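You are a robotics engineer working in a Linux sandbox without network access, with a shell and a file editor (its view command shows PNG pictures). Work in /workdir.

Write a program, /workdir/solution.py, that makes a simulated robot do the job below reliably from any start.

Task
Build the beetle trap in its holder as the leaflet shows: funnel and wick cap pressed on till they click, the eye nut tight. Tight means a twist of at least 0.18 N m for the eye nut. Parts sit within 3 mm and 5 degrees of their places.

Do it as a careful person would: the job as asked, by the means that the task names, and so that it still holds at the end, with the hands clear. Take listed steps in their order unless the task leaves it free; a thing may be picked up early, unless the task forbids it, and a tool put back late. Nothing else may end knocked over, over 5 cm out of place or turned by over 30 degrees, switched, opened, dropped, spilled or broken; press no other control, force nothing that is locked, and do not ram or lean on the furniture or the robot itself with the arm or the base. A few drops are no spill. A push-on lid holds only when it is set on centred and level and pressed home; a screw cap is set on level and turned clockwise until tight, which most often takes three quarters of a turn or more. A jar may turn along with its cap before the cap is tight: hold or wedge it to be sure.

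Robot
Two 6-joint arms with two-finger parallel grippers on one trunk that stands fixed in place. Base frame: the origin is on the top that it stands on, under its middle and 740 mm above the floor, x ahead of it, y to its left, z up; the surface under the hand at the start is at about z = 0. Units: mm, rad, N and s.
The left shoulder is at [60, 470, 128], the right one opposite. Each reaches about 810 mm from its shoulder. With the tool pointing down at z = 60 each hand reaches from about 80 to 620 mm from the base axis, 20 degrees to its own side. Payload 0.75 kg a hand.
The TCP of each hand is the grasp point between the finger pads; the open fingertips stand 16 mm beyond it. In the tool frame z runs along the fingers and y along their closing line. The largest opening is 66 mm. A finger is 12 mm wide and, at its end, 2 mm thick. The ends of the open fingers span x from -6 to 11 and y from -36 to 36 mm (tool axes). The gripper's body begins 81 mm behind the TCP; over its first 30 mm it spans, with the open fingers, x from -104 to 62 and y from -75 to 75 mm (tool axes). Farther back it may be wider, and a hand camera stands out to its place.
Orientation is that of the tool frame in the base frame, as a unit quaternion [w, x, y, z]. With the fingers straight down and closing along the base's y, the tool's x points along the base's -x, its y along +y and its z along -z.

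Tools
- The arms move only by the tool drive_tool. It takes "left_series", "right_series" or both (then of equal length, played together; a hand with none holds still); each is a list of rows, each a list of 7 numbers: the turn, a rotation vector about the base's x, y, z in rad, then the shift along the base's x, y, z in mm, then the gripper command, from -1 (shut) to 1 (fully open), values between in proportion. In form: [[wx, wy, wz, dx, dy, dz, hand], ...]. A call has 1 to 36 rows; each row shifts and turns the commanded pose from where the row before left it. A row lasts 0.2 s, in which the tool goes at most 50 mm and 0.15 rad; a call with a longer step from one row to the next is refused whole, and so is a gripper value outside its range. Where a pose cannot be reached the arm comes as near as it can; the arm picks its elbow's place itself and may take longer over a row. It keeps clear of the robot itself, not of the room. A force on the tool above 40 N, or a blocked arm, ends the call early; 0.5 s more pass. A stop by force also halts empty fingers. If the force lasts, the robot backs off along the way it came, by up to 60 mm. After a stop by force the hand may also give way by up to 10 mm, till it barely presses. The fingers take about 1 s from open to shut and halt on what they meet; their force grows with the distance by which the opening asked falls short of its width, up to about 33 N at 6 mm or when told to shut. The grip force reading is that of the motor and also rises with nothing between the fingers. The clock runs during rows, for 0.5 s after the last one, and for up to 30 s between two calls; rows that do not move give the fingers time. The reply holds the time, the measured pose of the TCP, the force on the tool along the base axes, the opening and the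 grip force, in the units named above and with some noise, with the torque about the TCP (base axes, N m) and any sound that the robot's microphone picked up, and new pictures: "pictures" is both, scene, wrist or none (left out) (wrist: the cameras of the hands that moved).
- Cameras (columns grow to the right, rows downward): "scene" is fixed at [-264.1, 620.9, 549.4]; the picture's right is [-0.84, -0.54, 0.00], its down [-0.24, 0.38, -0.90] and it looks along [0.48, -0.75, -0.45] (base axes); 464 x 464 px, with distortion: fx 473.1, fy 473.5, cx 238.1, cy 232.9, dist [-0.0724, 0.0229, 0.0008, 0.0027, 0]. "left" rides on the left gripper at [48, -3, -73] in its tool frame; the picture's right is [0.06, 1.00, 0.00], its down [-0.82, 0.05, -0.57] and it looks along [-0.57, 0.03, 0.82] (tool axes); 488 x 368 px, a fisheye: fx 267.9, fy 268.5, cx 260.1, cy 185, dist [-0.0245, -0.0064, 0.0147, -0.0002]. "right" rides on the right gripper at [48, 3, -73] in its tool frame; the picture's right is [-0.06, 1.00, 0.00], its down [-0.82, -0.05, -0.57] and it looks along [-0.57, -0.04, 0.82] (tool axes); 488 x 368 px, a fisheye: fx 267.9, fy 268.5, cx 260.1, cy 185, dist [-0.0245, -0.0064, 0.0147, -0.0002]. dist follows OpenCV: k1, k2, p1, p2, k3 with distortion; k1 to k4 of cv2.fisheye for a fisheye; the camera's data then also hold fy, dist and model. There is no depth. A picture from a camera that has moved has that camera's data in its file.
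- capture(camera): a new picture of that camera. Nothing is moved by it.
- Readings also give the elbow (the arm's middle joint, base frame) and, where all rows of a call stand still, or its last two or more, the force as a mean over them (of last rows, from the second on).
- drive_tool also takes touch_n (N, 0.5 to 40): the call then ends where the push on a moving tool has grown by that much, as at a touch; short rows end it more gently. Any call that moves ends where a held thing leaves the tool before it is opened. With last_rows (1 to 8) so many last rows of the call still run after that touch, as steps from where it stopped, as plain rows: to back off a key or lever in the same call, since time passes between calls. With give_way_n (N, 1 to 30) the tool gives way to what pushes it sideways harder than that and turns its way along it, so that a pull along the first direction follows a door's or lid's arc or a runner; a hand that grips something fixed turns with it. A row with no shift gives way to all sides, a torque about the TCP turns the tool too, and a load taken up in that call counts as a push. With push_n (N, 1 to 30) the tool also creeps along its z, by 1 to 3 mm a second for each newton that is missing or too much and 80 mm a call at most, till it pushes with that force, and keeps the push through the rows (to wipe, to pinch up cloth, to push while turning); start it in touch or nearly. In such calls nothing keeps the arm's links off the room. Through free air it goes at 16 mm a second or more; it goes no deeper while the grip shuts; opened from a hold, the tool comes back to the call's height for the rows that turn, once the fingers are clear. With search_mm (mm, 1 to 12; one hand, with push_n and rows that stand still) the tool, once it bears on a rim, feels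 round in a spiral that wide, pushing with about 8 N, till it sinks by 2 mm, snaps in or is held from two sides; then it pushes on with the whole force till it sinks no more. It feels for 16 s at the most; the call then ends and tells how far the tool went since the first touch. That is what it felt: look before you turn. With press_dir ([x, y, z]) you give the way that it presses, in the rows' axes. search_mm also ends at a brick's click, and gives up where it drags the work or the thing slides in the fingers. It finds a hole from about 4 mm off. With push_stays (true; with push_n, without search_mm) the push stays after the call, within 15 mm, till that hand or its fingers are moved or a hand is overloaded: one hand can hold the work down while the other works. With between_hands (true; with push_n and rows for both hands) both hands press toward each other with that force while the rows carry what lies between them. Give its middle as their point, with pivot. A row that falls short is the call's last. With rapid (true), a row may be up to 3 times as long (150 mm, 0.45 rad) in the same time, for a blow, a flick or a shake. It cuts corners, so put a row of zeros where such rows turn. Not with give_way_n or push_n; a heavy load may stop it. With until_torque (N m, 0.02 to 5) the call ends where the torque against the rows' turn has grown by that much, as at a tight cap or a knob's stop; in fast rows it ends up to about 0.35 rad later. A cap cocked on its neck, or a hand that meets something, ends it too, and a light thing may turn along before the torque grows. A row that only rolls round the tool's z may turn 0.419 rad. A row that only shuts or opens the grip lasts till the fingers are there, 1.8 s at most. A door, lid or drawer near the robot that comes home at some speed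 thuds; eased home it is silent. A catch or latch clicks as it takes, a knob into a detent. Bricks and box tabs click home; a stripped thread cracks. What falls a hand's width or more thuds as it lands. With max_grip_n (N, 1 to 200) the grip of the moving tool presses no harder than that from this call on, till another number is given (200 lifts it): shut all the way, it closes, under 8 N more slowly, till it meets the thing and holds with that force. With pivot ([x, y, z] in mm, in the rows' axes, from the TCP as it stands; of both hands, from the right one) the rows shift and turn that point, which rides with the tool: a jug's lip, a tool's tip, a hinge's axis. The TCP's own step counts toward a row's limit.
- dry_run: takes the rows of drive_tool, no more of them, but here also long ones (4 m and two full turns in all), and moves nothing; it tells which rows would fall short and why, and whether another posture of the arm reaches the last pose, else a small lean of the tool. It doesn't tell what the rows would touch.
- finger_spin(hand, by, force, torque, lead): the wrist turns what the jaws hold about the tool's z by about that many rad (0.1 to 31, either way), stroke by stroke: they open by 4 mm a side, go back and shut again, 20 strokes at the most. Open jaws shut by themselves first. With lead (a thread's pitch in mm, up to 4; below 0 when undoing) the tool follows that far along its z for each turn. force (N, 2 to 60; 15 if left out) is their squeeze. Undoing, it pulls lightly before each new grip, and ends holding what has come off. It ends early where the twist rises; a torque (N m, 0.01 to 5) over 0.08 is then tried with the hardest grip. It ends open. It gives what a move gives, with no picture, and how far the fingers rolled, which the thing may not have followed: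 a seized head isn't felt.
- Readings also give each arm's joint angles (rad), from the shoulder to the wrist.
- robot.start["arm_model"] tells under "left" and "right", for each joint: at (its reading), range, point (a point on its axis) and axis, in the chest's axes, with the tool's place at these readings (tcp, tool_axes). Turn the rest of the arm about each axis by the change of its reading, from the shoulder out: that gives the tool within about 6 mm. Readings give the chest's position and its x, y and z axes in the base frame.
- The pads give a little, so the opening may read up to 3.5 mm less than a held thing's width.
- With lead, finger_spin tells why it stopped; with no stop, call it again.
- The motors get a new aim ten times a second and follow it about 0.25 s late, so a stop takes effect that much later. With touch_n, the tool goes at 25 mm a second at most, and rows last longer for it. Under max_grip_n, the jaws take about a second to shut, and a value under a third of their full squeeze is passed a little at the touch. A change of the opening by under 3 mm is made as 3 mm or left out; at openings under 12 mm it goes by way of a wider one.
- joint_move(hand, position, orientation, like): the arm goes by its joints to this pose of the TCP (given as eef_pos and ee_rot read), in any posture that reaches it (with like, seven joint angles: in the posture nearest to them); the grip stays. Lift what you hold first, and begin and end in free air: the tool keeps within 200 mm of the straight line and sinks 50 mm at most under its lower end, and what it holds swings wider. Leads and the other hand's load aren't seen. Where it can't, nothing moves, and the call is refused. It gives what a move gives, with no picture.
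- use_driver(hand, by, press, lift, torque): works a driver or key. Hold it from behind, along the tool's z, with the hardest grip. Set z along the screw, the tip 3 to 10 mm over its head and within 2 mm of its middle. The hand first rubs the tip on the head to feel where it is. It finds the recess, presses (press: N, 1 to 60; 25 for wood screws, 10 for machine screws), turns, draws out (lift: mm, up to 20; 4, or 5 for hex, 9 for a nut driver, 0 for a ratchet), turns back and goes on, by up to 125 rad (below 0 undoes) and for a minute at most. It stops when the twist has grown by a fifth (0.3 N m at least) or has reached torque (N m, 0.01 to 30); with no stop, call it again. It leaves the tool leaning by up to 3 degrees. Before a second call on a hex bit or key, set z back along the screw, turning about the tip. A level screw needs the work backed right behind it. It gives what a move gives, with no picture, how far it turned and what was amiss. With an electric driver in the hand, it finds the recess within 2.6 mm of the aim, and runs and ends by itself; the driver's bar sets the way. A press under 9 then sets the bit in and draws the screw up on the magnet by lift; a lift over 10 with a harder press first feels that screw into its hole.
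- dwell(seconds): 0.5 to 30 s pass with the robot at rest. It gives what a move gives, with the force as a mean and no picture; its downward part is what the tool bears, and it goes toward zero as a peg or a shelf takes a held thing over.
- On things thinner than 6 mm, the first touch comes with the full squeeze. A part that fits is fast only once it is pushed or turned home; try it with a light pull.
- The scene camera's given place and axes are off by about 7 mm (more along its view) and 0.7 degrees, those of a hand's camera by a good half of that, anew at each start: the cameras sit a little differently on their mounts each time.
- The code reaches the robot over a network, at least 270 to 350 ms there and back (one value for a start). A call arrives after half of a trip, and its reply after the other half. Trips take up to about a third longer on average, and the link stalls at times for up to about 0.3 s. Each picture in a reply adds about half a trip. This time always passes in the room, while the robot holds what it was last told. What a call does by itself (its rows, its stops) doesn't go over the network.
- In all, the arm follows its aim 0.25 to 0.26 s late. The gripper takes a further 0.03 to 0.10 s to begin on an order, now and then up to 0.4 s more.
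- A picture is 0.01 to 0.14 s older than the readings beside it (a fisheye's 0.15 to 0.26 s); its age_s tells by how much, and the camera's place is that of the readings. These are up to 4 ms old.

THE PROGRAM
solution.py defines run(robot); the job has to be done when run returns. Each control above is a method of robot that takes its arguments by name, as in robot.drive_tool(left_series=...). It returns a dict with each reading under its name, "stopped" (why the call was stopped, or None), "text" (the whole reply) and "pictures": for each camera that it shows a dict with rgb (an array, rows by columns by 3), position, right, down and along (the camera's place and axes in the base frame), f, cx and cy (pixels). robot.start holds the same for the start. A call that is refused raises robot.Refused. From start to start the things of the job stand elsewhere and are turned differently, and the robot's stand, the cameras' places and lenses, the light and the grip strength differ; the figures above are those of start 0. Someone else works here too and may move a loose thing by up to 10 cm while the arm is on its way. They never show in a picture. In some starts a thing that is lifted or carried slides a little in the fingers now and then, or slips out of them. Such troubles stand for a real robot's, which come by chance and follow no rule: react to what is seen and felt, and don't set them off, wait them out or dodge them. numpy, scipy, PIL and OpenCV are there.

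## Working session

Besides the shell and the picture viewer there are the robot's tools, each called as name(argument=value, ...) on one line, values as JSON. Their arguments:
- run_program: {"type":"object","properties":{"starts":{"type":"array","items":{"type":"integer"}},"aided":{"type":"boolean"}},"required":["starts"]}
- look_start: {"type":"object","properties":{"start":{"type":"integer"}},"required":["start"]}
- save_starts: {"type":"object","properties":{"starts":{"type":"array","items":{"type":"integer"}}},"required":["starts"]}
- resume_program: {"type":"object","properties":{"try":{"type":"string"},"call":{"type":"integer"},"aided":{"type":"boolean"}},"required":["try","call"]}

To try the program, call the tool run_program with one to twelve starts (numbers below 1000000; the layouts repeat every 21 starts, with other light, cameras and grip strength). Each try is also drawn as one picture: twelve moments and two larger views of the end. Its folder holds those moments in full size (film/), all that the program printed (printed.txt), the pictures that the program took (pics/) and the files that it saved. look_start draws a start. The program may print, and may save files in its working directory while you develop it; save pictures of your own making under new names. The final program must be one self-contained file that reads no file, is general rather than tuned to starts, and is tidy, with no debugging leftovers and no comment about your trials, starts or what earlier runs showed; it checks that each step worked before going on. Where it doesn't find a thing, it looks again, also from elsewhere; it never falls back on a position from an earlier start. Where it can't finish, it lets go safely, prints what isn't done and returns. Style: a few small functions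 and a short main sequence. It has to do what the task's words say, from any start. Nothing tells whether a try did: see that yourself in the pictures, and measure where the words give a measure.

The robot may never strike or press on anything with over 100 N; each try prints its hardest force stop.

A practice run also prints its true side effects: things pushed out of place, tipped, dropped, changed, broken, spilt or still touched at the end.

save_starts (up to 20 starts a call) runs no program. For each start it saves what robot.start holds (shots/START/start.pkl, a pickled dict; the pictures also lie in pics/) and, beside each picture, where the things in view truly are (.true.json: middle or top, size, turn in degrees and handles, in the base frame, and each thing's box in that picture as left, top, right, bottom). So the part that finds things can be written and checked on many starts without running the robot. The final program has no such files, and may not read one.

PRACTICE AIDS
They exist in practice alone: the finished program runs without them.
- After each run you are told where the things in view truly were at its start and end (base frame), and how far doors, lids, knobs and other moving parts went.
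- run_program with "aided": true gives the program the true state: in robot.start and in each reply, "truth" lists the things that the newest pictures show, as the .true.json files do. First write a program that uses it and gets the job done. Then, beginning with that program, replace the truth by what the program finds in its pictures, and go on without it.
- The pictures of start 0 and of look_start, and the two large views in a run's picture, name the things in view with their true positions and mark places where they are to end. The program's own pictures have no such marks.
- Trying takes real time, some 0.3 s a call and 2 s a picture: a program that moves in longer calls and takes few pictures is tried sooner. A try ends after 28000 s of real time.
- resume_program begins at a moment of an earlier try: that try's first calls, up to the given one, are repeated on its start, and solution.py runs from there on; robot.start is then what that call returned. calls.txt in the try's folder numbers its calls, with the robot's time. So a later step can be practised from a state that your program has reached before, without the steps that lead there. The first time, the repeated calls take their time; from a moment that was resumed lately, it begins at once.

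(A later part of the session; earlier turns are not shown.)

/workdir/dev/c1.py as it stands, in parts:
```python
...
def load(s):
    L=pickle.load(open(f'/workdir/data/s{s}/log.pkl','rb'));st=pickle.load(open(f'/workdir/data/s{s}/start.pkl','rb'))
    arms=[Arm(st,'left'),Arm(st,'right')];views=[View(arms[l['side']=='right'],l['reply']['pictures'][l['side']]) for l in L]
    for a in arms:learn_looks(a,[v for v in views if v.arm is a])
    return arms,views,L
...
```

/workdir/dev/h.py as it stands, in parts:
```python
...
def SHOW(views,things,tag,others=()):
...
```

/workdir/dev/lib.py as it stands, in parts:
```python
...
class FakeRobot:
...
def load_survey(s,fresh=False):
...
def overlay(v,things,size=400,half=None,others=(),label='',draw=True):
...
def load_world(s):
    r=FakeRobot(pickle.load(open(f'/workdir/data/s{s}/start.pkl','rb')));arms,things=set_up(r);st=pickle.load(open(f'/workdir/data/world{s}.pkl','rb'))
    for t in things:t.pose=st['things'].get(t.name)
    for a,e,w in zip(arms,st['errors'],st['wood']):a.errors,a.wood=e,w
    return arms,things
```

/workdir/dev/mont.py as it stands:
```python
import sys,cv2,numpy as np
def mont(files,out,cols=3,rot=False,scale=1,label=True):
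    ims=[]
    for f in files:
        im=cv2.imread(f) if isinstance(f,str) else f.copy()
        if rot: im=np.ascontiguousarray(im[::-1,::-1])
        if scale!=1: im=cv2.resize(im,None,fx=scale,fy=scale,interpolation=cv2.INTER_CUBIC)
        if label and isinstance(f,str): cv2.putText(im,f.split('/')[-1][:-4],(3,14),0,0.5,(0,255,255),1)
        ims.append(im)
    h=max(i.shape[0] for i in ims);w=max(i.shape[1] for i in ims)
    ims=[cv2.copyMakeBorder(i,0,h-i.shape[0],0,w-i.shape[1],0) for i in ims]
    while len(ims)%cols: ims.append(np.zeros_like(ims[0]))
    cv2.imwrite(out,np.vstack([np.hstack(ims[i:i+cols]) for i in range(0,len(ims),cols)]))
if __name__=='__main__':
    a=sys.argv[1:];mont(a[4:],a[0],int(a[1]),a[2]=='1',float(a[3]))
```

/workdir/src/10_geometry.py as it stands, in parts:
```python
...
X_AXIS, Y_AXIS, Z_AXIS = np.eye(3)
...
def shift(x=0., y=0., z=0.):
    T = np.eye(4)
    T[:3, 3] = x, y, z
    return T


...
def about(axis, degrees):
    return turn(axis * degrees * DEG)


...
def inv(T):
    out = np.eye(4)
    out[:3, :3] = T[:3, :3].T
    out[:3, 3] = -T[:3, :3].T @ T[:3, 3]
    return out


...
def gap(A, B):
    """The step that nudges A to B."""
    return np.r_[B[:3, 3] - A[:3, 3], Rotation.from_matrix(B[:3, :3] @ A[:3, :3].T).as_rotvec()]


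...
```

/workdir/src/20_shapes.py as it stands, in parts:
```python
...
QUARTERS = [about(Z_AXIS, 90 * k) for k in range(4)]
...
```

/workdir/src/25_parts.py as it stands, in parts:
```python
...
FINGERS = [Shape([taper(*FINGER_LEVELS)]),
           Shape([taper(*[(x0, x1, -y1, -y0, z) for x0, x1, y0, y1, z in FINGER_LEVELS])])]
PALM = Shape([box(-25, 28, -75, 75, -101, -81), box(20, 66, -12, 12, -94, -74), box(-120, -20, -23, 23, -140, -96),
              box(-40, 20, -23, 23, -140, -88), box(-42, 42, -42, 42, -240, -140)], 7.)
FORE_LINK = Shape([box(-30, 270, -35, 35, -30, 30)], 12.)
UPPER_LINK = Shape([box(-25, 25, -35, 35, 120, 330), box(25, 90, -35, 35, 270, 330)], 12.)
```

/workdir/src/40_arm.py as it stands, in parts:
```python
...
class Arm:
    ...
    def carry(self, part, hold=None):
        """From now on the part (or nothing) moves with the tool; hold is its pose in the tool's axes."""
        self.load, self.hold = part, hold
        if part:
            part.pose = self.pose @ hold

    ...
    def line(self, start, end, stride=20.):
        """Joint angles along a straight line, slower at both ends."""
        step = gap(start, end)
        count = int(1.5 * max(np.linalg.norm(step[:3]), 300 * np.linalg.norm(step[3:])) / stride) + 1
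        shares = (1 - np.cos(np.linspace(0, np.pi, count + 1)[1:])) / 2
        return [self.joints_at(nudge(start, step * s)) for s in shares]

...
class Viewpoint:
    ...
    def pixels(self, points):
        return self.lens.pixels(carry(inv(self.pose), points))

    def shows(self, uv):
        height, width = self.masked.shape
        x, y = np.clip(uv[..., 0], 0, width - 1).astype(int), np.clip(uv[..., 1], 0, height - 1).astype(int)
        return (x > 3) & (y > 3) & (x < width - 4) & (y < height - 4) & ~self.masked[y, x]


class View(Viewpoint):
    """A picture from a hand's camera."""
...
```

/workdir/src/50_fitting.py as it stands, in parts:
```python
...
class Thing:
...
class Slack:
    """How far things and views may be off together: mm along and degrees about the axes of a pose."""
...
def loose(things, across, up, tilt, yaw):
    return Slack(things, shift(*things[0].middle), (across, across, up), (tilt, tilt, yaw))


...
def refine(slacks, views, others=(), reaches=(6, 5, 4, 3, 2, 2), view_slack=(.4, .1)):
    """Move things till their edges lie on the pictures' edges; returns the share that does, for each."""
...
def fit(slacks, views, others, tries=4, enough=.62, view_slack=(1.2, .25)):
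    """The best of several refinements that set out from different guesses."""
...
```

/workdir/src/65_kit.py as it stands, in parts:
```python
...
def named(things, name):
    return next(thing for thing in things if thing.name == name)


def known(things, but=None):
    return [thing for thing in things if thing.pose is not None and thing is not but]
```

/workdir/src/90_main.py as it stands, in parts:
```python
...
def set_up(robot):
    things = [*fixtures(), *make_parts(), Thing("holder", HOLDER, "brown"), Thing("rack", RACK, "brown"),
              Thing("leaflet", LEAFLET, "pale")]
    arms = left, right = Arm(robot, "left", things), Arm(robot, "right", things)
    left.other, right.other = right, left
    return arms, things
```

View /workdir/start0/pics/000_scene.png

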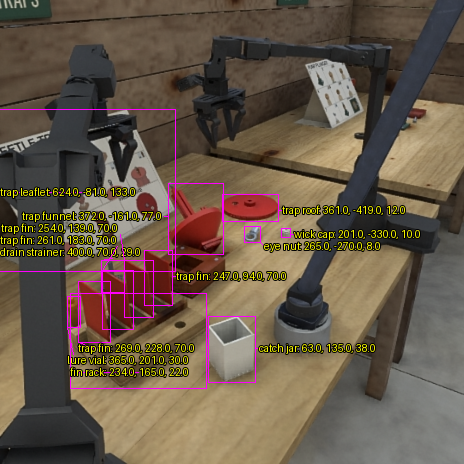

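```bash
cd /workdir && ls runs/022_start2 | head -80; cat runs/022_start2/dbg.txt | tail -70; ls shots | head; cat shots/0/pics/000_scene.true.json 2>/dev/null | head -c 5000
```

```text
calls.txt
ck_fin1.pkl
ck_fin2.pkl
ck_fin3.pkl
dbg.txt
film
film.png
joints.txt
pics
printed.txt
show_001.pkl
show_001_recheck.jpg
show_002.pkl
show_002_measure.jpg
show_003.pkl
show_003_measure.jpg
show_004.pkl
show_004_recheck.jpg
show_005.pkl
show_005_measure.jpg
show_006.pkl
show_006_measure.jpg
show_007.pkl
show_007_recheck.jpg
show_008.pkl
show_008_measure.jpg
show_009.pkl
show_009_measure.jpg
show_010.pkl
show_010_recheck.jpg
show_011.pkl
show_011_measure.jpg
show_012.pkl
show_012_measure.jpg
show_013.pkl
show_013_measure.jpg
show_014.pkl
show_014_measure.jpg
show_015.pkl
show_015_measure.jpg
show_016.pkl
show_016_measure.jpg
show_017.pkl
show_017_measure.jpg
show_018.pkl
show_018_measure.jpg
show_019.pkl
show_019_measure.jpg
show_020.pkl
show_020_measure.jpg
show_021.pkl
show_021_measure.jpg
show_022.pkl
show_022_measure.jpg
solution.py
c263 take [-0.2 0.3 4.3 0.4 -0.0 -0.1]
c264 grip fin 1 1.80 3.00 33.20
c274 measure fin 1 0.69 0.59 [1.2 0.3 3.0 0.1 -0.2 0.4] now [16.5 0.3 41.7 0.3 2.0 0.5]
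c275 follow [11.5 0.0 36.6] [-0.6 -0.6 1.1 -0.1 0.4 0.7]
c276 follow [9.5 0.0 36.6] [-0.2 0.5 -0.4 0.1 0.1 -0.1]
c277 follow [7.5 0.0 36.6] [0.3 -0.3 -0.2 0.0 -0.1 -0.1]
c279 follow [0.5 0.0 18.0] [-0.1 -0.0 1.6 -0.3 0.2 0.2]
c280 follow [0.0 0.0 13.0] [0.6 -0.0 1.4 0.0 -0.1 0.1]
c281 follow [0.0 0.0 9.5] [0.0 0.3 -0.1 0.0 -0.1 0.1]
c282 follow [0.0 0.0 1.0] [-0.1 0.2 -0.4 0.1 -0.0 -0.2]
c283 press 4 [0.6 1.1 0.4 0.4 0.2 -0.3] [5.0 3.4 19.5]
c290 measure fin 1 0.83 0.61 [0.6 1.5 -1.3 0.6 -0.5 0.2] now [0.8 2.2 -0.6 1.0 -0.3 -0.1]
c290 CHECKPOINT fin1 t=858 real=451 cpu=26
c290 moves roof ('right', 0)
c295 recheck roof 0.86 [0.3 0.9 0.5 -0.1 0.1 0.0]
c299 take [0.0 0.2 -0.5 -0.1 -0.0 -0.4]
c300 grip roof 30.80 32.00 33.20
c309 measure roof 0.76 0.51 [0.2 -0.5 1.0 0.0 0.1 0.4] now [-0.3 0.8 45.2 -0.3 -0.6 0.5]
c310 follow [0.0 0.0 42.0] [-0.3 -0.1 -0.9 -0.1 -0.0 0.2]
c311 follow [0.0 0.0 39.0] [0.5 -0.3 -0.2 0.1 0.3 -0.1]
c312 follow [0.0 0.0 36.0] [0.5 -0.5 0.8 0.1 0.2 -0.1]
c313 follow [0.0 0.0 26.0] [-0.2 -0.1 -0.6 -0.2 -0.2 -0.1]
c314 follow [0.0 0.0 5.0] [0.5 -0.2 0.5 0.2 0.0 -0.2]
c315 press 4 [0.9 -0.3 5.8 0.6 0.8 -0.2] [5.0 8.0 15.4]
c320 measure roof 0.64 0.41 [-2.9 2.4 0.7 -0.8 -0.3 -0.2] now [-1.3 1.5 12.7 -0.2 0.4 -0.4]
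c328 measure roof 0.75 0.46 [4.2 -3.1 -0.6 0.5 0.1 -0.4] now [3.6 -4.0 42.9 0.3 -0.4 -0.2]
c329 follow [0.0 0.0 42.0] [-0.1 -0.4 2.1 0.2 0.2 -0.3]
c330 follow [0.0 0.0 39.0] [0.1 -0.3 -1.3 -0.1 -0.3 0.1]
c331 follow [0.0 0.0 36.0] [-0.3 -0.1 -1.0 -0.3 -0.0 0.2]
c332 follow [0.0 0.0 26.0] [0.1 0.3 0.9 0.1 0.2 0.2]
c333 follow [0.0 0.0 5.0] [2.3 -1.5 12.9 1.2 1.8 0.0]
c336 measure roof 0.71 0.51 [-2.9 2.4 -0.1 -0.3 -0.1 0.8] now [-0.6 1.0 17.8 0.9 1.7 0.9]
c343 measure roof 0.79 0.48 [2.5 -2.4 0.1 0.7 -0.1 0.8] now [0.5 -3.0 44.5 0.3 -0.7 0.6]
c344 follow [1.0 1.0 42.0] [0.1 -0.6 -0.3 0.4 -0.1 -0.1]
c345 follow [1.0 1.0 39.0] [0.7 0.1 0.5 0.1 0.1 -0.1]
c346 follow [1.0 1.0 36.0] [0.2 0.5 2.7 -0.2 0.4 0.0]
c347 follow [1.0 1.0 26.0] [-0.0 -0.3 -3.1 -0.5 -0.1 0.2]
c348 follow [0.0 0.0 5.0] [1.5 -0.4 12.8 1.6 1.2 -0.2]
c351 measure roof 0.73 0.50 [-2.9 0.7 -0.2 0.0 0.3 -0.3] now [-1.3 0.3 17.5 1.6 1.5 -0.5]
c358 measure roof 0.79 0.47 [2.2 -0.5 1.7 0.2 -0.2 1.0] now [0.8 -0.1 46.2 -0.0 -0.5 1.1]
c359 follow [-1.0 -1.0 42.0] [2.0 0.9 -0.4 0.3 0.0 0.6]
c360 follow [-1.0 -1.0 39.0] [0.6 0.2 1.4 -0.1 0.3 -0.0]
c361 follow [-1.0 -1.0 36.0] [0.4 -0.2 1.2 -0.2 0.0 -0.5]
c362 follow [-1.0 -1.0 26.0] [-0.6 0.7 -3.4 0.1 -0.4 -0.2]
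c363 follow [0.0 0.0 5.0] [0.4 -1.5 14.0 1.1 1.5 0.1]
c366 measure roof 0.72 0.56 [-3.3 1.9 -1.8 -0.5 -0.9 -0.2] now [-2.9 0.5 17.2 0.6 0.6 -0.1]
c373 measure roof 0.70 0.53 [1.4 -0.8 0.9 0.0 0.9 -0.8] now [1.0 -1.1 44.6 -0.5 0.5 -0.8]
c374 follow [1.0 -1.0 42.0] [0.4 0.4 0.2 0.0 0.2 0.5]
c375 follow [1.0 -1.0 39.0] [0.1 0.0 2.8 0.1 0.1 -0.0]
c376 follow [1.0 -1.0 36.0] [0.0 -0.1 -3.0 -0.2 -0.2 -0.2]
c377 follow [1.0 -1.0 26.0] [-0.0 -0.1 -0.2 -0.2 -0.2 -0.2]
c378 follow [0.0 0.0 5.0] [0.7 0.2 1.2 0.3 0.2 -0.3]
c379 press 4 [0.6 -0.3 6.4 0.8 0.8 -0.1] [4.9 7.6 15.9]
c384 measure roof 0.66 0.45 [-2.6 2.2 0.4 0.1 -0.4 -0.1] now [-1.5 1.8 12.9 1.0 0.5 -0.2]
c393 measure roof 0.74 0.48 [2.3 -2.3 -1.8 0.5 0.6 0.4] now [2.3 -2.8 44.6 0.2 0.7 0.4]
c394 follow [-1.0 1.0 42.0] [-0.0 1.3 -1.5 0.1 -0.0 -0.2]
c395 follow [-1.0 1.0 39.0] [0.5 0.9 0.0 -0.0 -0.2 -0.0]
c396 follow [-1.0 1.0 36.0] [-0.0 -0.6 -0.8 -0.1 -0.2 0.1]
c397 follow [-1.0 1.0 26.0] [-0.0 -0.3 -0.6 0.2 0.1 0.1]
c398 follow [0.0 0.0 5.0] [-0.7 -0.3 0.3 -0.2 -0.2 0.4]
c399 press 4 [-0.1 -0.5 4.8 0.4 0.6 0.2] [6.3 10.0 14.8]
c403 measure roof 0.76 0.51 [-0.3 0.3 0.4 -0.1 -0.6 -0.3] now [0.4 -0.4 13.7 0.5 0.2 -0.1]
c405 Traceback (most recent call last):
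  File "solution.py", line 1551, in run
    j=Joint(N('roof'),base,[about(Z_AXIS,-90)@shift(z=156)],33,(0,0,35));j.make(arms);CHECKPOINT(arms,'roof')
                                                                         ~~~~~~^^^^^^
  File "solution.py", line 1445, in make
    raise Trouble(f"the {self.part.name} does not go in")
<run_path>.Trouble: the roof does not go in

0
1
10
11
12
13
14
15
16
17
{"time_s": 0.0, "things": [{"name": "catch jar", "centre": [63.0, 135.0, 38.0], "size": [54.0, 54.0, 75.0], "yaw": 152.0, "tilt": 0, "foot_top_z": [0.0, 75.0], "box": [208, 316, 255, 382]}, {"name": "drain strainer", "centre": [400.0, 70.0, 29.0], "size": [45.0, 45.0, 58.0], "yaw": 140.0, "tilt": 0, "foot_top_z": [0.0, 58.0], "box": [101, 260, 124, 292]}, {"name": "trap fin", "centre": [269.0, 228.0, 70.0], "size": [66.0, 3.0, 124.0], "yaw": -9.0, "tilt": 0, "foot_top_z": [8.0, 132.0], "box": [78, 281, 110, 342]}, {"name": "trap fin", "centre": [261.0, 183.0, 70.0], "size": [66.0, 3.0, 124.0], "yaw": -9.0, "tilt": 0, "foot_top_z": [8.0, 132.0], "box": [102, 270, 133, 329]}, {"name": "trap fin", "centre": [254.0, 139.0, 70.0], "size": [66.0, 3.0, 124.0], "yaw": -9.0, "tilt": 0, "foot_top_z": [8.0, 132.0], "box": [124, 260, 153, 317]}, {"name": "trap fin", "centre": [247.0, 94.0, 70.0], "size": [66.0, 3.0, 124.0], "yaw": -9.0, "tilt": 0, "foot_top_z": [8.0, 132.0], "box": [144, 250, 172, 305]}, {"name": "trap roof", "centre": [361.0, -419.0, 12.0], "size": [157.0, 157.0, 24.0], "yaw": 63.0, "tilt": 0, "foot_top_z": [0.0, 24.0], "box": [222, 194, 278, 221]}, {"name": "lure vial", "centre": [365.0, 201.0, 30.0], "size": [26.0, 26.0, 60.0], "yaw": -74.0, "tilt": 0, "foot_top_z": [0.0, 60.0], "box": [67, 296, 80, 327]}, {"name": "trap funnel", "centre": [372.0, -161.0, 77.0],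 "size": [136.0, 136.0, 198.0], "yaw": 162.0, "tilt": 54, "foot_top_z": [-36.0, 190.0], "box": [168, 183, 223, 254]}, {"name": "eye nut", "centre": [265.0, -270.0, 8.0], "size": [35.0, 20.0, 51.0], "yaw": -174.0, "tilt": 104, "foot_top_z": [-8.0, 24.0], "box": [244, 226, 260, 242]}, {"name": "wick cap", "centre": [201.0, -330.0, 10.0], "size": [22.0, 22.0, 19.0], "yaw": -147.0, "tilt": 0, "foot_top_z": [0.0, 19.0], "box": [281, 228, 290, 237]}, {"name": "fin rack", "centre": [234.0, 165.0, 22.0], "size": [190.0, 140.0, 44.0], "yaw": -99.0, "tilt": 0, "foot_top_z": [0.0, 44.0], "box": [70, 293, 206, 388]}, {"name": "trap leaflet", "centre": [624.0, -81.0, 133.0], "size": [420.0, 193.0, 265.0], "yaw": -90.0, "tilt": 0, "foot_top_z": [0.0, 265.0], "box": [-5, 109, 175, 271]}]}
```

```bash
cd /workdir && ls -t *.png *.jpg 2>/dev/null | head -40; ls start0 start0/pics; cat dev/lib.py; sed -n 1,60p dev/rect.py
```

```text
m.png
m2.png
m1.png
m0.png
start0:
pics

start0/pics:
000_left.json
000_left.png
000_right.json
000_right.png
000_scene.json
000_scene.png
"""offline loading of the sources and of recorded runs"""
import pickle,sys,time,glob,os
sys.path.insert(0,'/workdir/dev')
from mont import mont
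for f in sorted(glob.glob('/workdir/src/*.py')):exec(compile(open(f).read(),f,'exec'))
np.set_printoptions(precision=2,suppress=True,linewidth=170)
DBG=SHOW=CHECKPOINT=lambda *a:None
class FakeRobot:
    def __init__(s,start):s.start=start
def load_survey(s,fresh=False):
    L=pickle.load(open(f'/workdir/data/s{s}/log.pkl','rb'));r=FakeRobot(pickle.load(open(f'/workdir/data/s{s}/start.pkl','rb')))
    things=[];arms=[Arm(r,'left',things),Arm(r,'right',things)];arms[0].other,arms[1].other=arms[::-1];views=[View(arms[l['side']=='right'],l['reply']['pictures'][l['side']]) for l in L]
    f=f'/workdir/data/calib{s}.pkl'
    if fresh or not os.path.exists(f):
        calibrate(arms,views);pickle.dump(([a.errors for a in arms],[v.pose for v in views]),open(f,'wb'))
    else:
        E,P=pickle.load(open(f,'rb'))
        for a,e in zip(arms,E):a.errors=e;learn_looks(a,[v for v in views if v.arm is a])
        for v,p in zip(views,P):v.pose=p
    truth={}
    for l in L:
        for t in l['reply'].get('truth',[]):truth[(t['name'],tuple(t['centre']) if t['name']=='trap fin' else 0)]=t
    return arms,views,list(truth.values())
SHAPES={'catch jar':JAR,'drain strainer':STRAINER,'trap fin':FIN,'trap roof':ROOF,'lure vial':VIAL,'trap funnel':FUNNEL,'eye nut':NUT,'wick cap':CAP}
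def overlay(v,things,size=400,half=None,others=(),label='',draw=True):
    uv=[seen_edges(v,t,[*things,*others,*v.hands])[1] for t in things];al=np.vstack(uv)
    if not len(al):al=v.pixels(things[0].middle)[None]
    if half==0:al=uv[0] if len(uv[0]) else al
    c=(al.max(0)+al.min(0))/2;h=half or (al.max(0)-al.min(0)).max()*.55+6
    s=size/(2*h)*(-1 if v.pose[2,1]>0 else 1);M=np.array([[s,0,size/2-s*c[0]],[0,s,size/2-s*c[1]]])
    im=cv2.warpAffine(np.ascontiguousarray(v.rgb[...,::-1]),M,(size,size),flags=cv2.INTER_CUBIC);im=(255*(im/255.)**.75).astype(np.uint8)
    for u,col in zip(uv,itertools.cycle([(255,255,0),(0,255,0),(0,255,255),(255,128,128)])):
        for p in (u@M[:,:2].T+M[:,2])[:9999*draw]:cv2.circle(im,tuple(int(x*8) for x in p),6,col,-1,cv2.LINE_AA,3)
    cv2.putText(im,str(label),(3,14),0,.45,(0,255,255),1);return im
def true_pose(t):
    n=t['name'];c=t['centre'];T=shift(*c)@about(Z_AXIS,t['yaw'])
    if n=='eye nut':return T@about(X_AXIS,t['tilt'])@shift(0,0,-25.5)
    if t['tilt']>2:return None
    return T@shift(0,0,-t['size'][2]/2)
def load_world(s):
    r=FakeRobot(pickle.load(open(f'/workdir/data/s{s}/start.pkl','rb')));arms,things=set_up(r);st=pickle.load(open(f'/workdir/data/world{s}.pkl','rb'))
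    for t in things:t.pose=st['things'].get(t.name)
    for a,e,w in zip(arms,st['errors'],st['wood']):a.errors,a.wood=e,w
    return arms,things
exec(open('/workdir/dev/lib.py').read())
LENS=Lens(pickle.load(open('/workdir/data/s0/start.pkl','rb'))['pictures']['left'])
def rect(l,T,u,v,ur,vr,off=(0,0,0),sc=3,grid=10,gamma=.6):
    """picture of the plane off+a*u+b*v in frame T; a to the right, b downward"""
    a,b=np.meshgrid(np.arange(ur[0],ur[1],1/sc),np.arange(vr[0],vr[1],np.sign(vr[1]-vr[0])/sc))
    P=np.array(off)+a[...,None]*u+b[...,None]*v;uv=LENS.pixels(carry(inv(l['pose'])@T,P)).astype(np.float32)
    im=cv2.remap(np.ascontiguousarray(l['rgb'][...,::-1]),uv,None,cv2.INTER_CUBIC);im=(255*(im/255.)**gamma).astype(np.uint8);o=im.copy()
    for x in range(int(np.ceil(ur[0]/grid))*grid,int(ur[1]),grid):
        p=int((x-ur[0])*sc);cv2.line(o,(p,0),(p,9999),(0,0,255) if x==0 else (255,255,0),1)
    for y in range(int(np.ceil(min(vr)/grid))*grid,int(max(vr)),grid):
        p=int(abs(y-vr[0])*sc);cv2.line(o,(0,p),(9999,p),(0,0,255) if y==0 else (255,255,0),1)
    im=cv2.addWeighted(im,.72,o,.28,0)
    for x in range(int(np.ceil(ur[0]/grid/2))*grid*2,int(ur[1]),grid*2):cv2.putText(im,str(x),(int((x-ur[0])*sc)-8,10),0,.35,(0,0,255),1)
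    for y in range(int(np.ceil(min(vr)/grid/2))*grid*2,int(max(vr)),grid*2):cv2.putText(im,str(y),(0,int(abs(y-vr[0])*sc)+4),0,.35,(0,0,255),1)
    return im
```

```bash
cd /workdir && export OMP_NUM_THREADS=1 OPENBLAS_NUM_THREADS=1 && cat > dev/lf.py <<'E'
exec(open('/workdir/dev/lib.py').read())
best=[]
for s in range(21):
    arms,views,truth=load_survey(s);_,things=load_world(s);L=named(things,'leaflet')
    if L.pose is None:continue
    for v in views:
        P=carry(L.pose,[(-96+.72*z,y,z) for y in (-200,0,200) for z in (10,130,255)])
        uv=v.pixels(P);sh=v.shows(uv).mean()
        best.append((sh*cv2.contourArea(cv2.convexHull(uv.astype(np.float32))),s,v,L))
best.sort(key=lambda b:-b[0])
ims=[]
for sc,s,v,L in best[:2]:
    y,z=np.meshgrid(np.arange(210,-210,-.4),np.arange(265,0,-.33))
    P=carry(L.pose,np.dstack([-96+.72*z,y,z]));uv=v.pixels(P).astype(np.float32)
    ims.append(cv2.remap(np.ascontiguousarray(v.rgb[...,::-1]),uv,None,cv2.INTER_CUBIC));print(sc,s)
cv2.imwrite('m.png',np.vstack(ims))
E
python dev/lf.py; ls runs/00[2-9]*/pics | head -50
```

```text
36914.37794702174 1
36203.90077997277 12
runs/002_start1/pics:
000_left.json
000_left.png
000_right.json
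000_right.png
000_scene.json
000_scene.png

runs/004_start0/pics:
000_left.json
000_left.png
000_right.json
000_right.png
000_scene.json
000_scene.png
004_right.json
004_right.png
006_right.json
006_right.png
008_right.json
008_right.png
011_right.json
011_right.png
013_right.json
013_right.png
015_right.json
015_right.png
018_right.json
018_right.png
020_right.json
020_right.png
022_right.json
022_right.png
025_right.json
025_right.png
027_right.json
027_right.png
029_right.json
029_right.png
032_right.json
032_right.png

runs/005_start0/pics:
000_left.json
000_left.png
000_right.json
000_right.png
000_scene.json
000_scene.png
004_right.json
```

View /workdir/m.png

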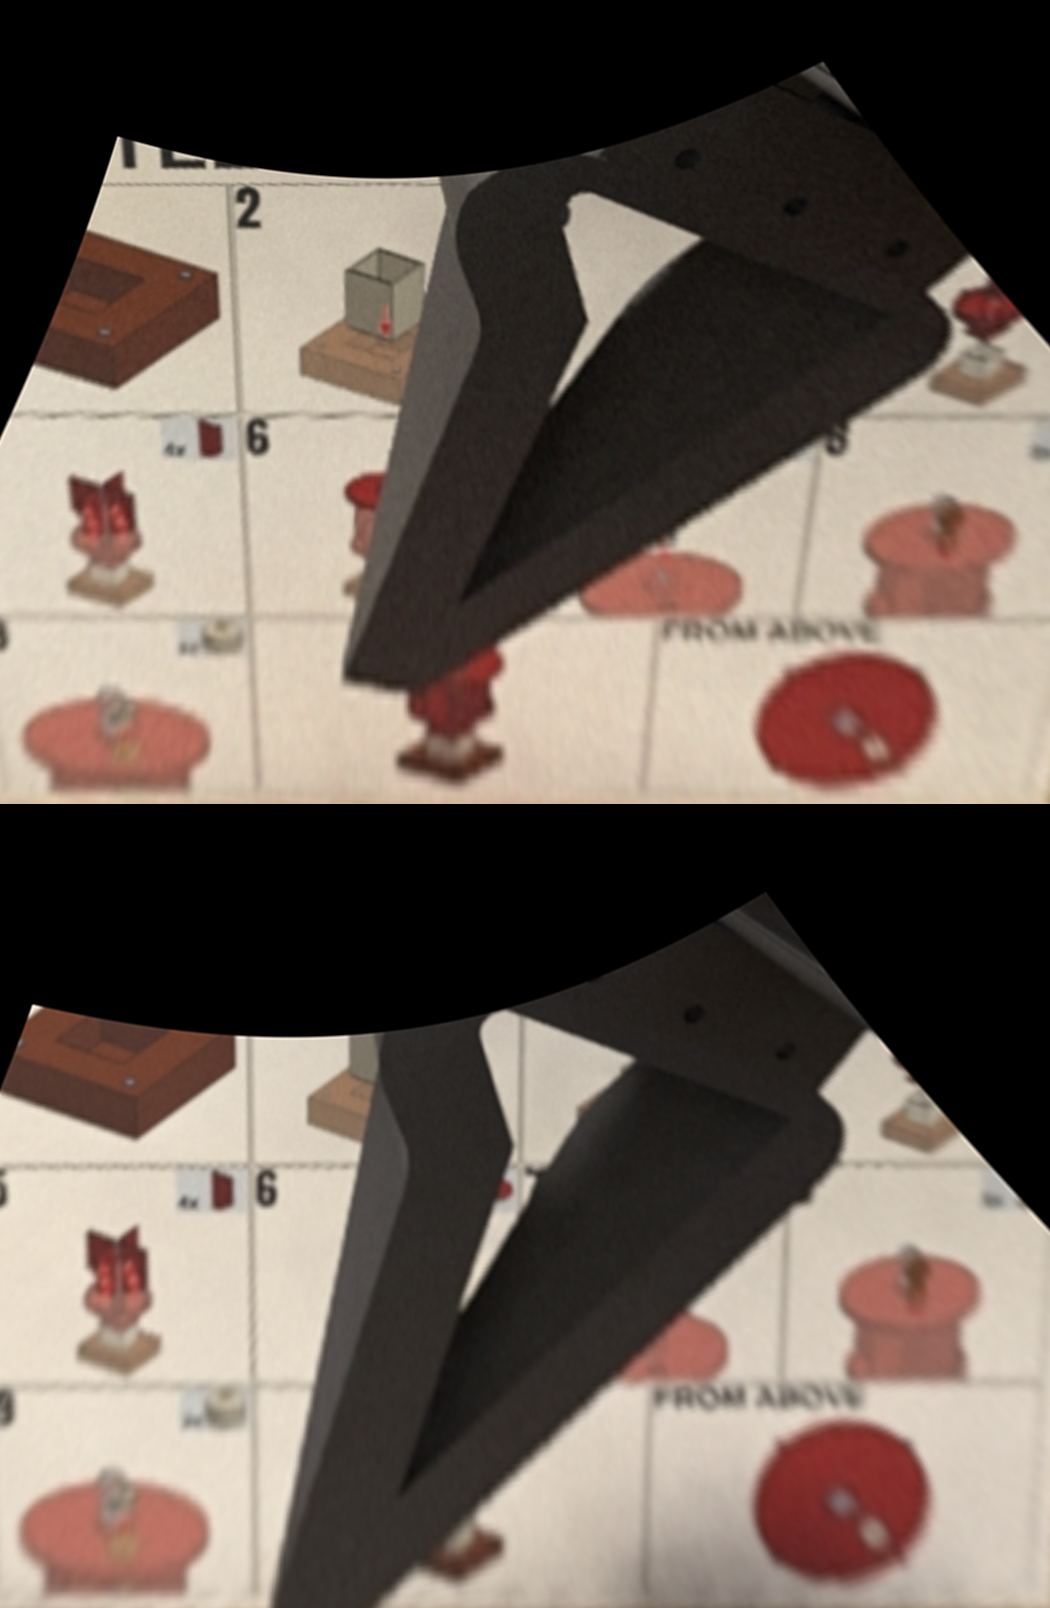

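```bash
cd /workdir && export OMP_NUM_THREADS=1 OPENBLAS_NUM_THREADS=1 && cat >> dev/lib.py <<'E'
def load_show(run,n):
    """things (all, with poses), arms and views of a recorded SHOW"""
    d=pickle.load(open(f'/workdir/runs/{run}/show_{n:03d}.pkl','rb'))
    r=FakeRobot(pickle.load(open('/workdir/data/s0/start.pkl','rb')));arms,things=set_up(r)
    body={'upper arm':UPPER_LINK,'forearm':FORE_LINK,'palm':PALM}
    def hands(l):
        out=[];k=0
        for name,pose in l:
            if name=='finger':out.append(Thing(name,FINGERS[k%2],pose=pose));k+=1
            elif name in body:out.append(Thing(name,body[name],pose=pose))
        return out
    for name,pose in d['others']+d['things']:
        for t in things:
            if t.name==name:t.pose=pose
    for a in arms:
        if a.side in d['arms']:a.errors,a.wood=d['arms'][a.side]
    views=[];own=hands(d['others'])
    for v in d['views']:
        a=arms[v['side']=='right'];a.width=v.get('width',66 if views or not own else np.linalg.norm(own[-1].pose[:3,3]-own[-2].pose[:3,3]))
        pic=dict(r.start['pictures'][a.side],rgb=v['rgb']);V=View(a,pic,hands(v['hands']));V.pose=v['pose'];V.joints=v['joints'];views.append(V)
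    return arms,things,views,own
E
cat > dev/m3.py <<'E'
exec(open('/workdir/dev/lib.py').read())
ims=[]
for n in map(int,sys.argv[2:]):
    arms,things,views,own=load_show(sys.argv[1],n);N=lambda k:named(things,k)
    if n==int(sys.argv[2]):
        for k in (4,3,2,1):print(k,gap(shift(),inv(QUARTERS[4-k]@shift(38,0,42.5))@inv(N('funnel').pose)@N(f'fin {k}').pose)*[1,1,1,57.3,57.3,57.3])
    funnel,roof=N('funnel'),N('roof');fins=[N(f'fin {k}') for k in (4,3,2,1)]
    for f,Q in zip(fins,QUARTERS):f.pose=funnel.pose@Q@shift(39,0,42.5)
    b=funnel.pose
    slacks=[loose([roof],1,1,1,1),loose([funnel,*fins],3,1,1,1.5),Slack([roof,views[0]],views[0].pose,2,.5)]+[Slack([f],f.pose,(1,.3,.3),(.3,.5,.5)) for f in fins]
    t=time.time();sup=fit(slacks,views,known(things)+own)
    print(n,np.array(list(sup.values())),'funnel moved',gap(b,funnel.pose)*[1,1,1,57.3,57.3,57.3],'off',gap(shift(),inv(funnel.pose@shift(z=162)@about(Z_AXIS,-90))@roof.pose)*[1,1,1,57.3,57.3,57.3],time.time()-t)
    for f,Q in zip(fins,QUARTERS):print('   ',gap(shift(),inv(funnel.pose@Q@shift(39,0,42.5))@f.pose)*[1,1,1,57.3,57.3,57.3])
    for v in views:
        v.pose=v.fitted;ims.append(overlay(v,[roof,funnel,*fins],500,others=known(things)+own,label=n))
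while len(ims)%3:ims.append(0*ims[0])
cv2.imwrite('m.png',np.vstack([np.hstack(ims[i:i+3]) for i in range(0,len(ims),3)]))
E
python dev/m3.py 022_start2 11 12 13
```

```text
4 [-0.81  0.02  1.42  0.56  1.04  1.46]
3 [-0.06  3.04  1.99  0.34  0.29  1.15]
2 [ 1.32 -4.37  0.65 -2.39  0.14  0.26]
1 [-0.29  1.75 -0.31  0.95 -0.02  0.48]
11 [0.75 0.55 0.74 0.58 0.73 0.49] funnel moved [ 0.3  -0.14 -0.09  0.11 -0.06  0.62] off [-0.52  0.87 39.18 -0.34 -0.72 -0.12] 2.8148610591888428
    [ 0.46 -0.    0.05 -0.01  0.12  0.03]
    [ 0.24  0.03  0.08  0.08 -0.11 -0.1 ]
    [ 0.17 -0.01 -0.11 -0.03  0.11 -0.1 ]
    [-0.74  0.07  0.01 -0.04 -0.11  0.08]
12 [0.64 0.39 0.4  0.37 0.   0.  ] funnel moved [-0.93 -2.63 -1.28 -0.3  -0.11  2.47] off [-2.86  3.39  8.69 -0.27  0.7  -3.11] 1.3839466571807861
    [ 0.83 -0.   -0.57  0.09  1.17 -0.13]
    [-0.4   0.03  0.2   0.15  0.9   0.11]
    [-0.48 -0.02 -0.02  0.03 -0.01  0.07]
    [-1.37  0.26 -0.15 -0.27  0.27  0.53]
13 [0.74 0.43 0.59 0.6  0.69 0.6 ] funnel moved [-0.21  0.25 -0.2   0.36  0.09 -0.57] off [ 3.23 -4.   37.24  0.54 -0.73  0.39] 2.7651844024658203
    [ 0.55 -0.16  0.05  0.03  0.23 -0.68]
    [ 1.34  0.05 -0.02  0.31 -0.25 -0.12]
    [-0.05 -0.17 -0.26  0.02  0.4  -0.3 ]
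    [-0.55  0.15 -0.3  -0.01  0.05  0.02]
```

View /workdir/m.png

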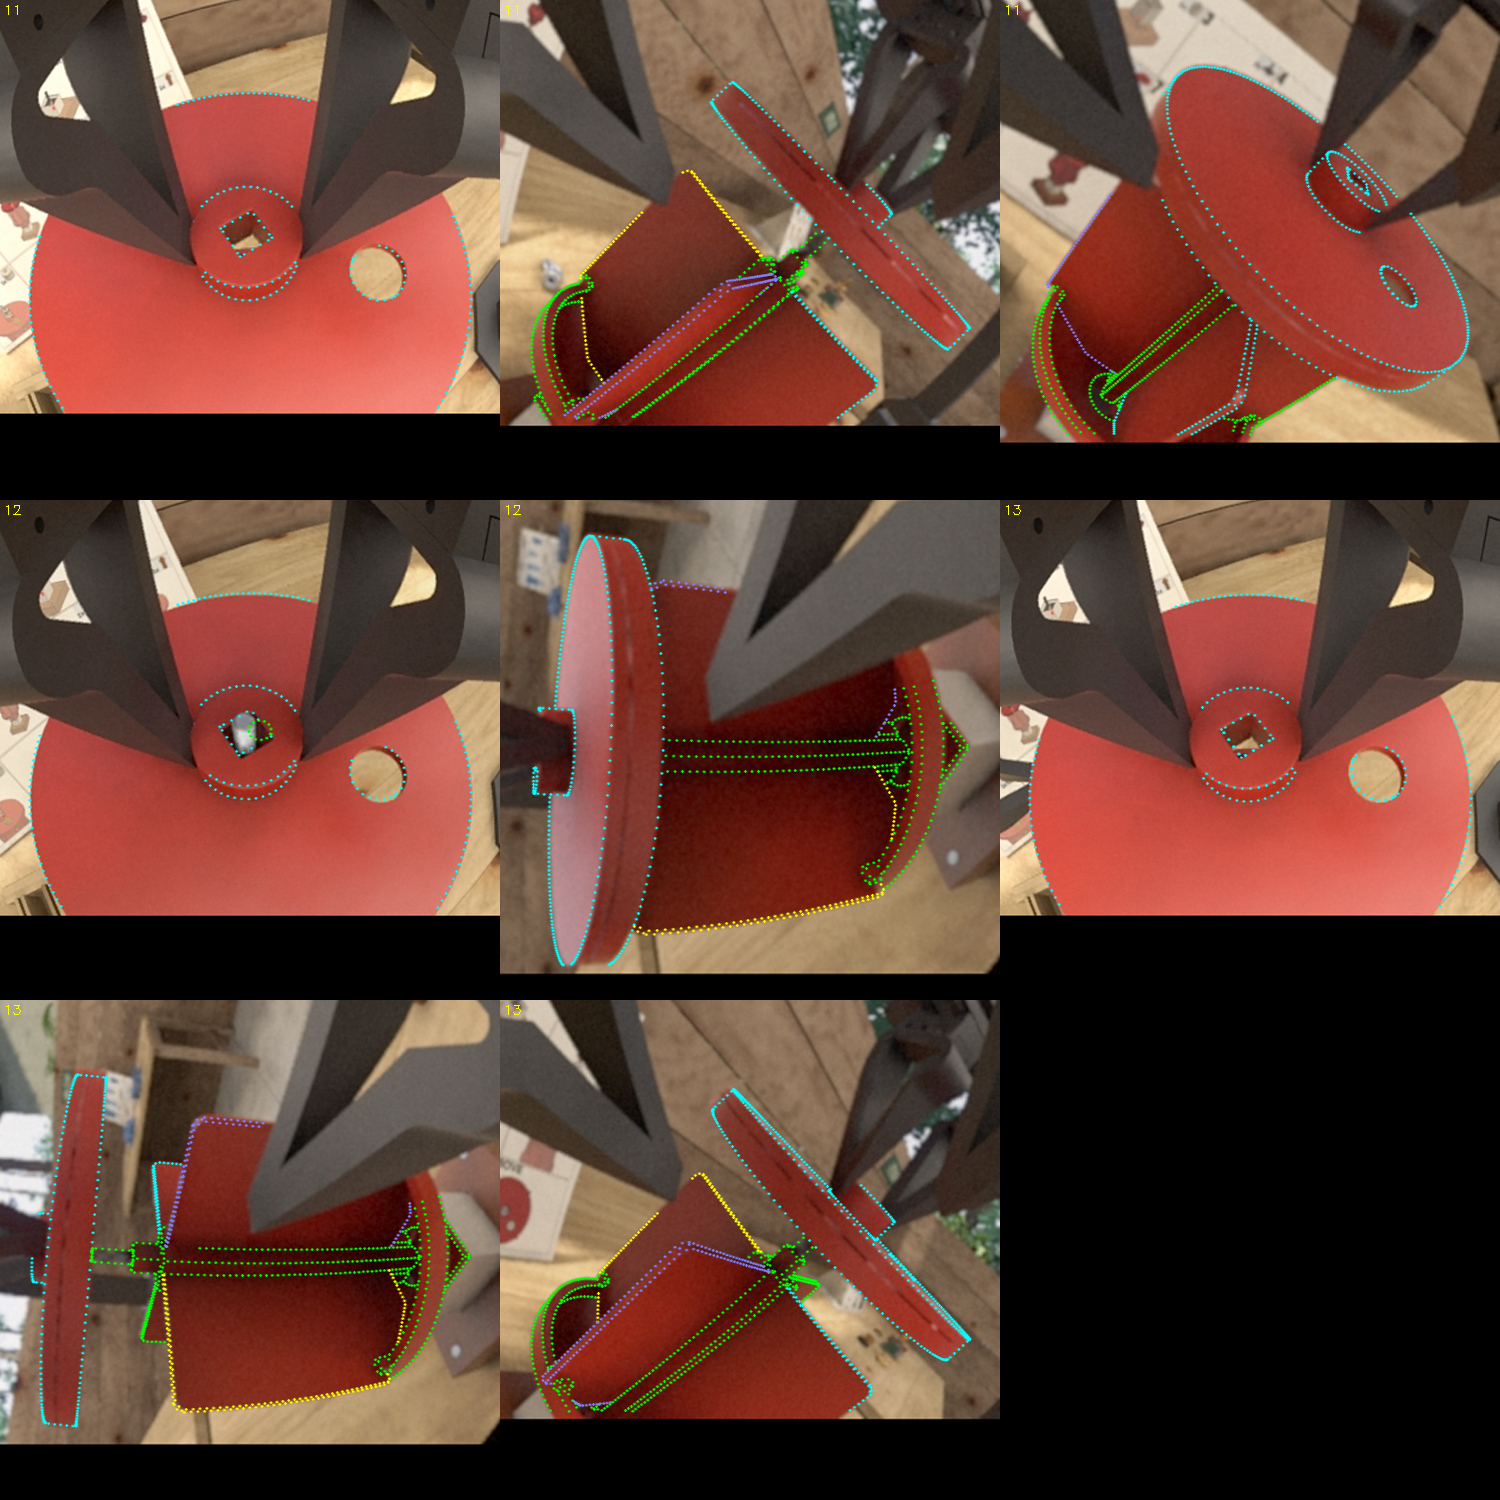

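```bash
cd /workdir && export OMP_NUM_THREADS=1 OPENBLAS_NUM_THREADS=1 && cat > dev/m4.py <<'E'
exec(open('/workdir/dev/lib.py').read())
ims=[]
for n in map(int,sys.argv[2:]):
    arms,things,views,own=load_show(sys.argv[1],n);N=lambda k:named(things,k)
    roof=N('roof');v=views[0]
    refine([loose([roof],2,2,1,2)],[v],own,(4,3,2,2),(.01,.01))
    x,y=np.meshgrid(np.arange(-18,18,.09),np.arange(18,-18,-.09))
    P=carry(roof.pose,np.dstack([x,y,0*x+24]));im=cv2.remap(np.ascontiguousarray(v.rgb[...,::-1]),v.pixels(P).astype(np.float32),None,cv2.INTER_CUBIC)
    px=lambda x,y:(int((x+18)/.09),int((18-y)/.09))
    cv2.rectangle(im,px(-5.2,5.2),px(5.2,-5.2),(0,255,0),1)
    e=carry(inv(roof.pose),v.pose[:3,3])-[0,0,24];cv2.line(im,px(0,0),px(*(-e[:2]/e[2]*10)),(255,255,0),1)
    cv2.putText(im,str(n),(3,14),0,.5,(0,255,255),1);ims.append(im);print(n,e)
cv2.imwrite('m.png',np.vstack([np.hstack(ims[i:i+3]) for i in range(0,len(ims),3)]))
E
python dev/m4.py 022_start2 12 14 16 18 20 22
```

```text
12 [-20.91 -36.81  79.33]
14 [-21.35 -36.72  79.26]
16 [-21.25 -36.68  79.29]
18 [-21.15 -36.64  79.32]
20 [-21.17 -36.72  79.29]
22 [-20.85 -36.64  79.37]
```

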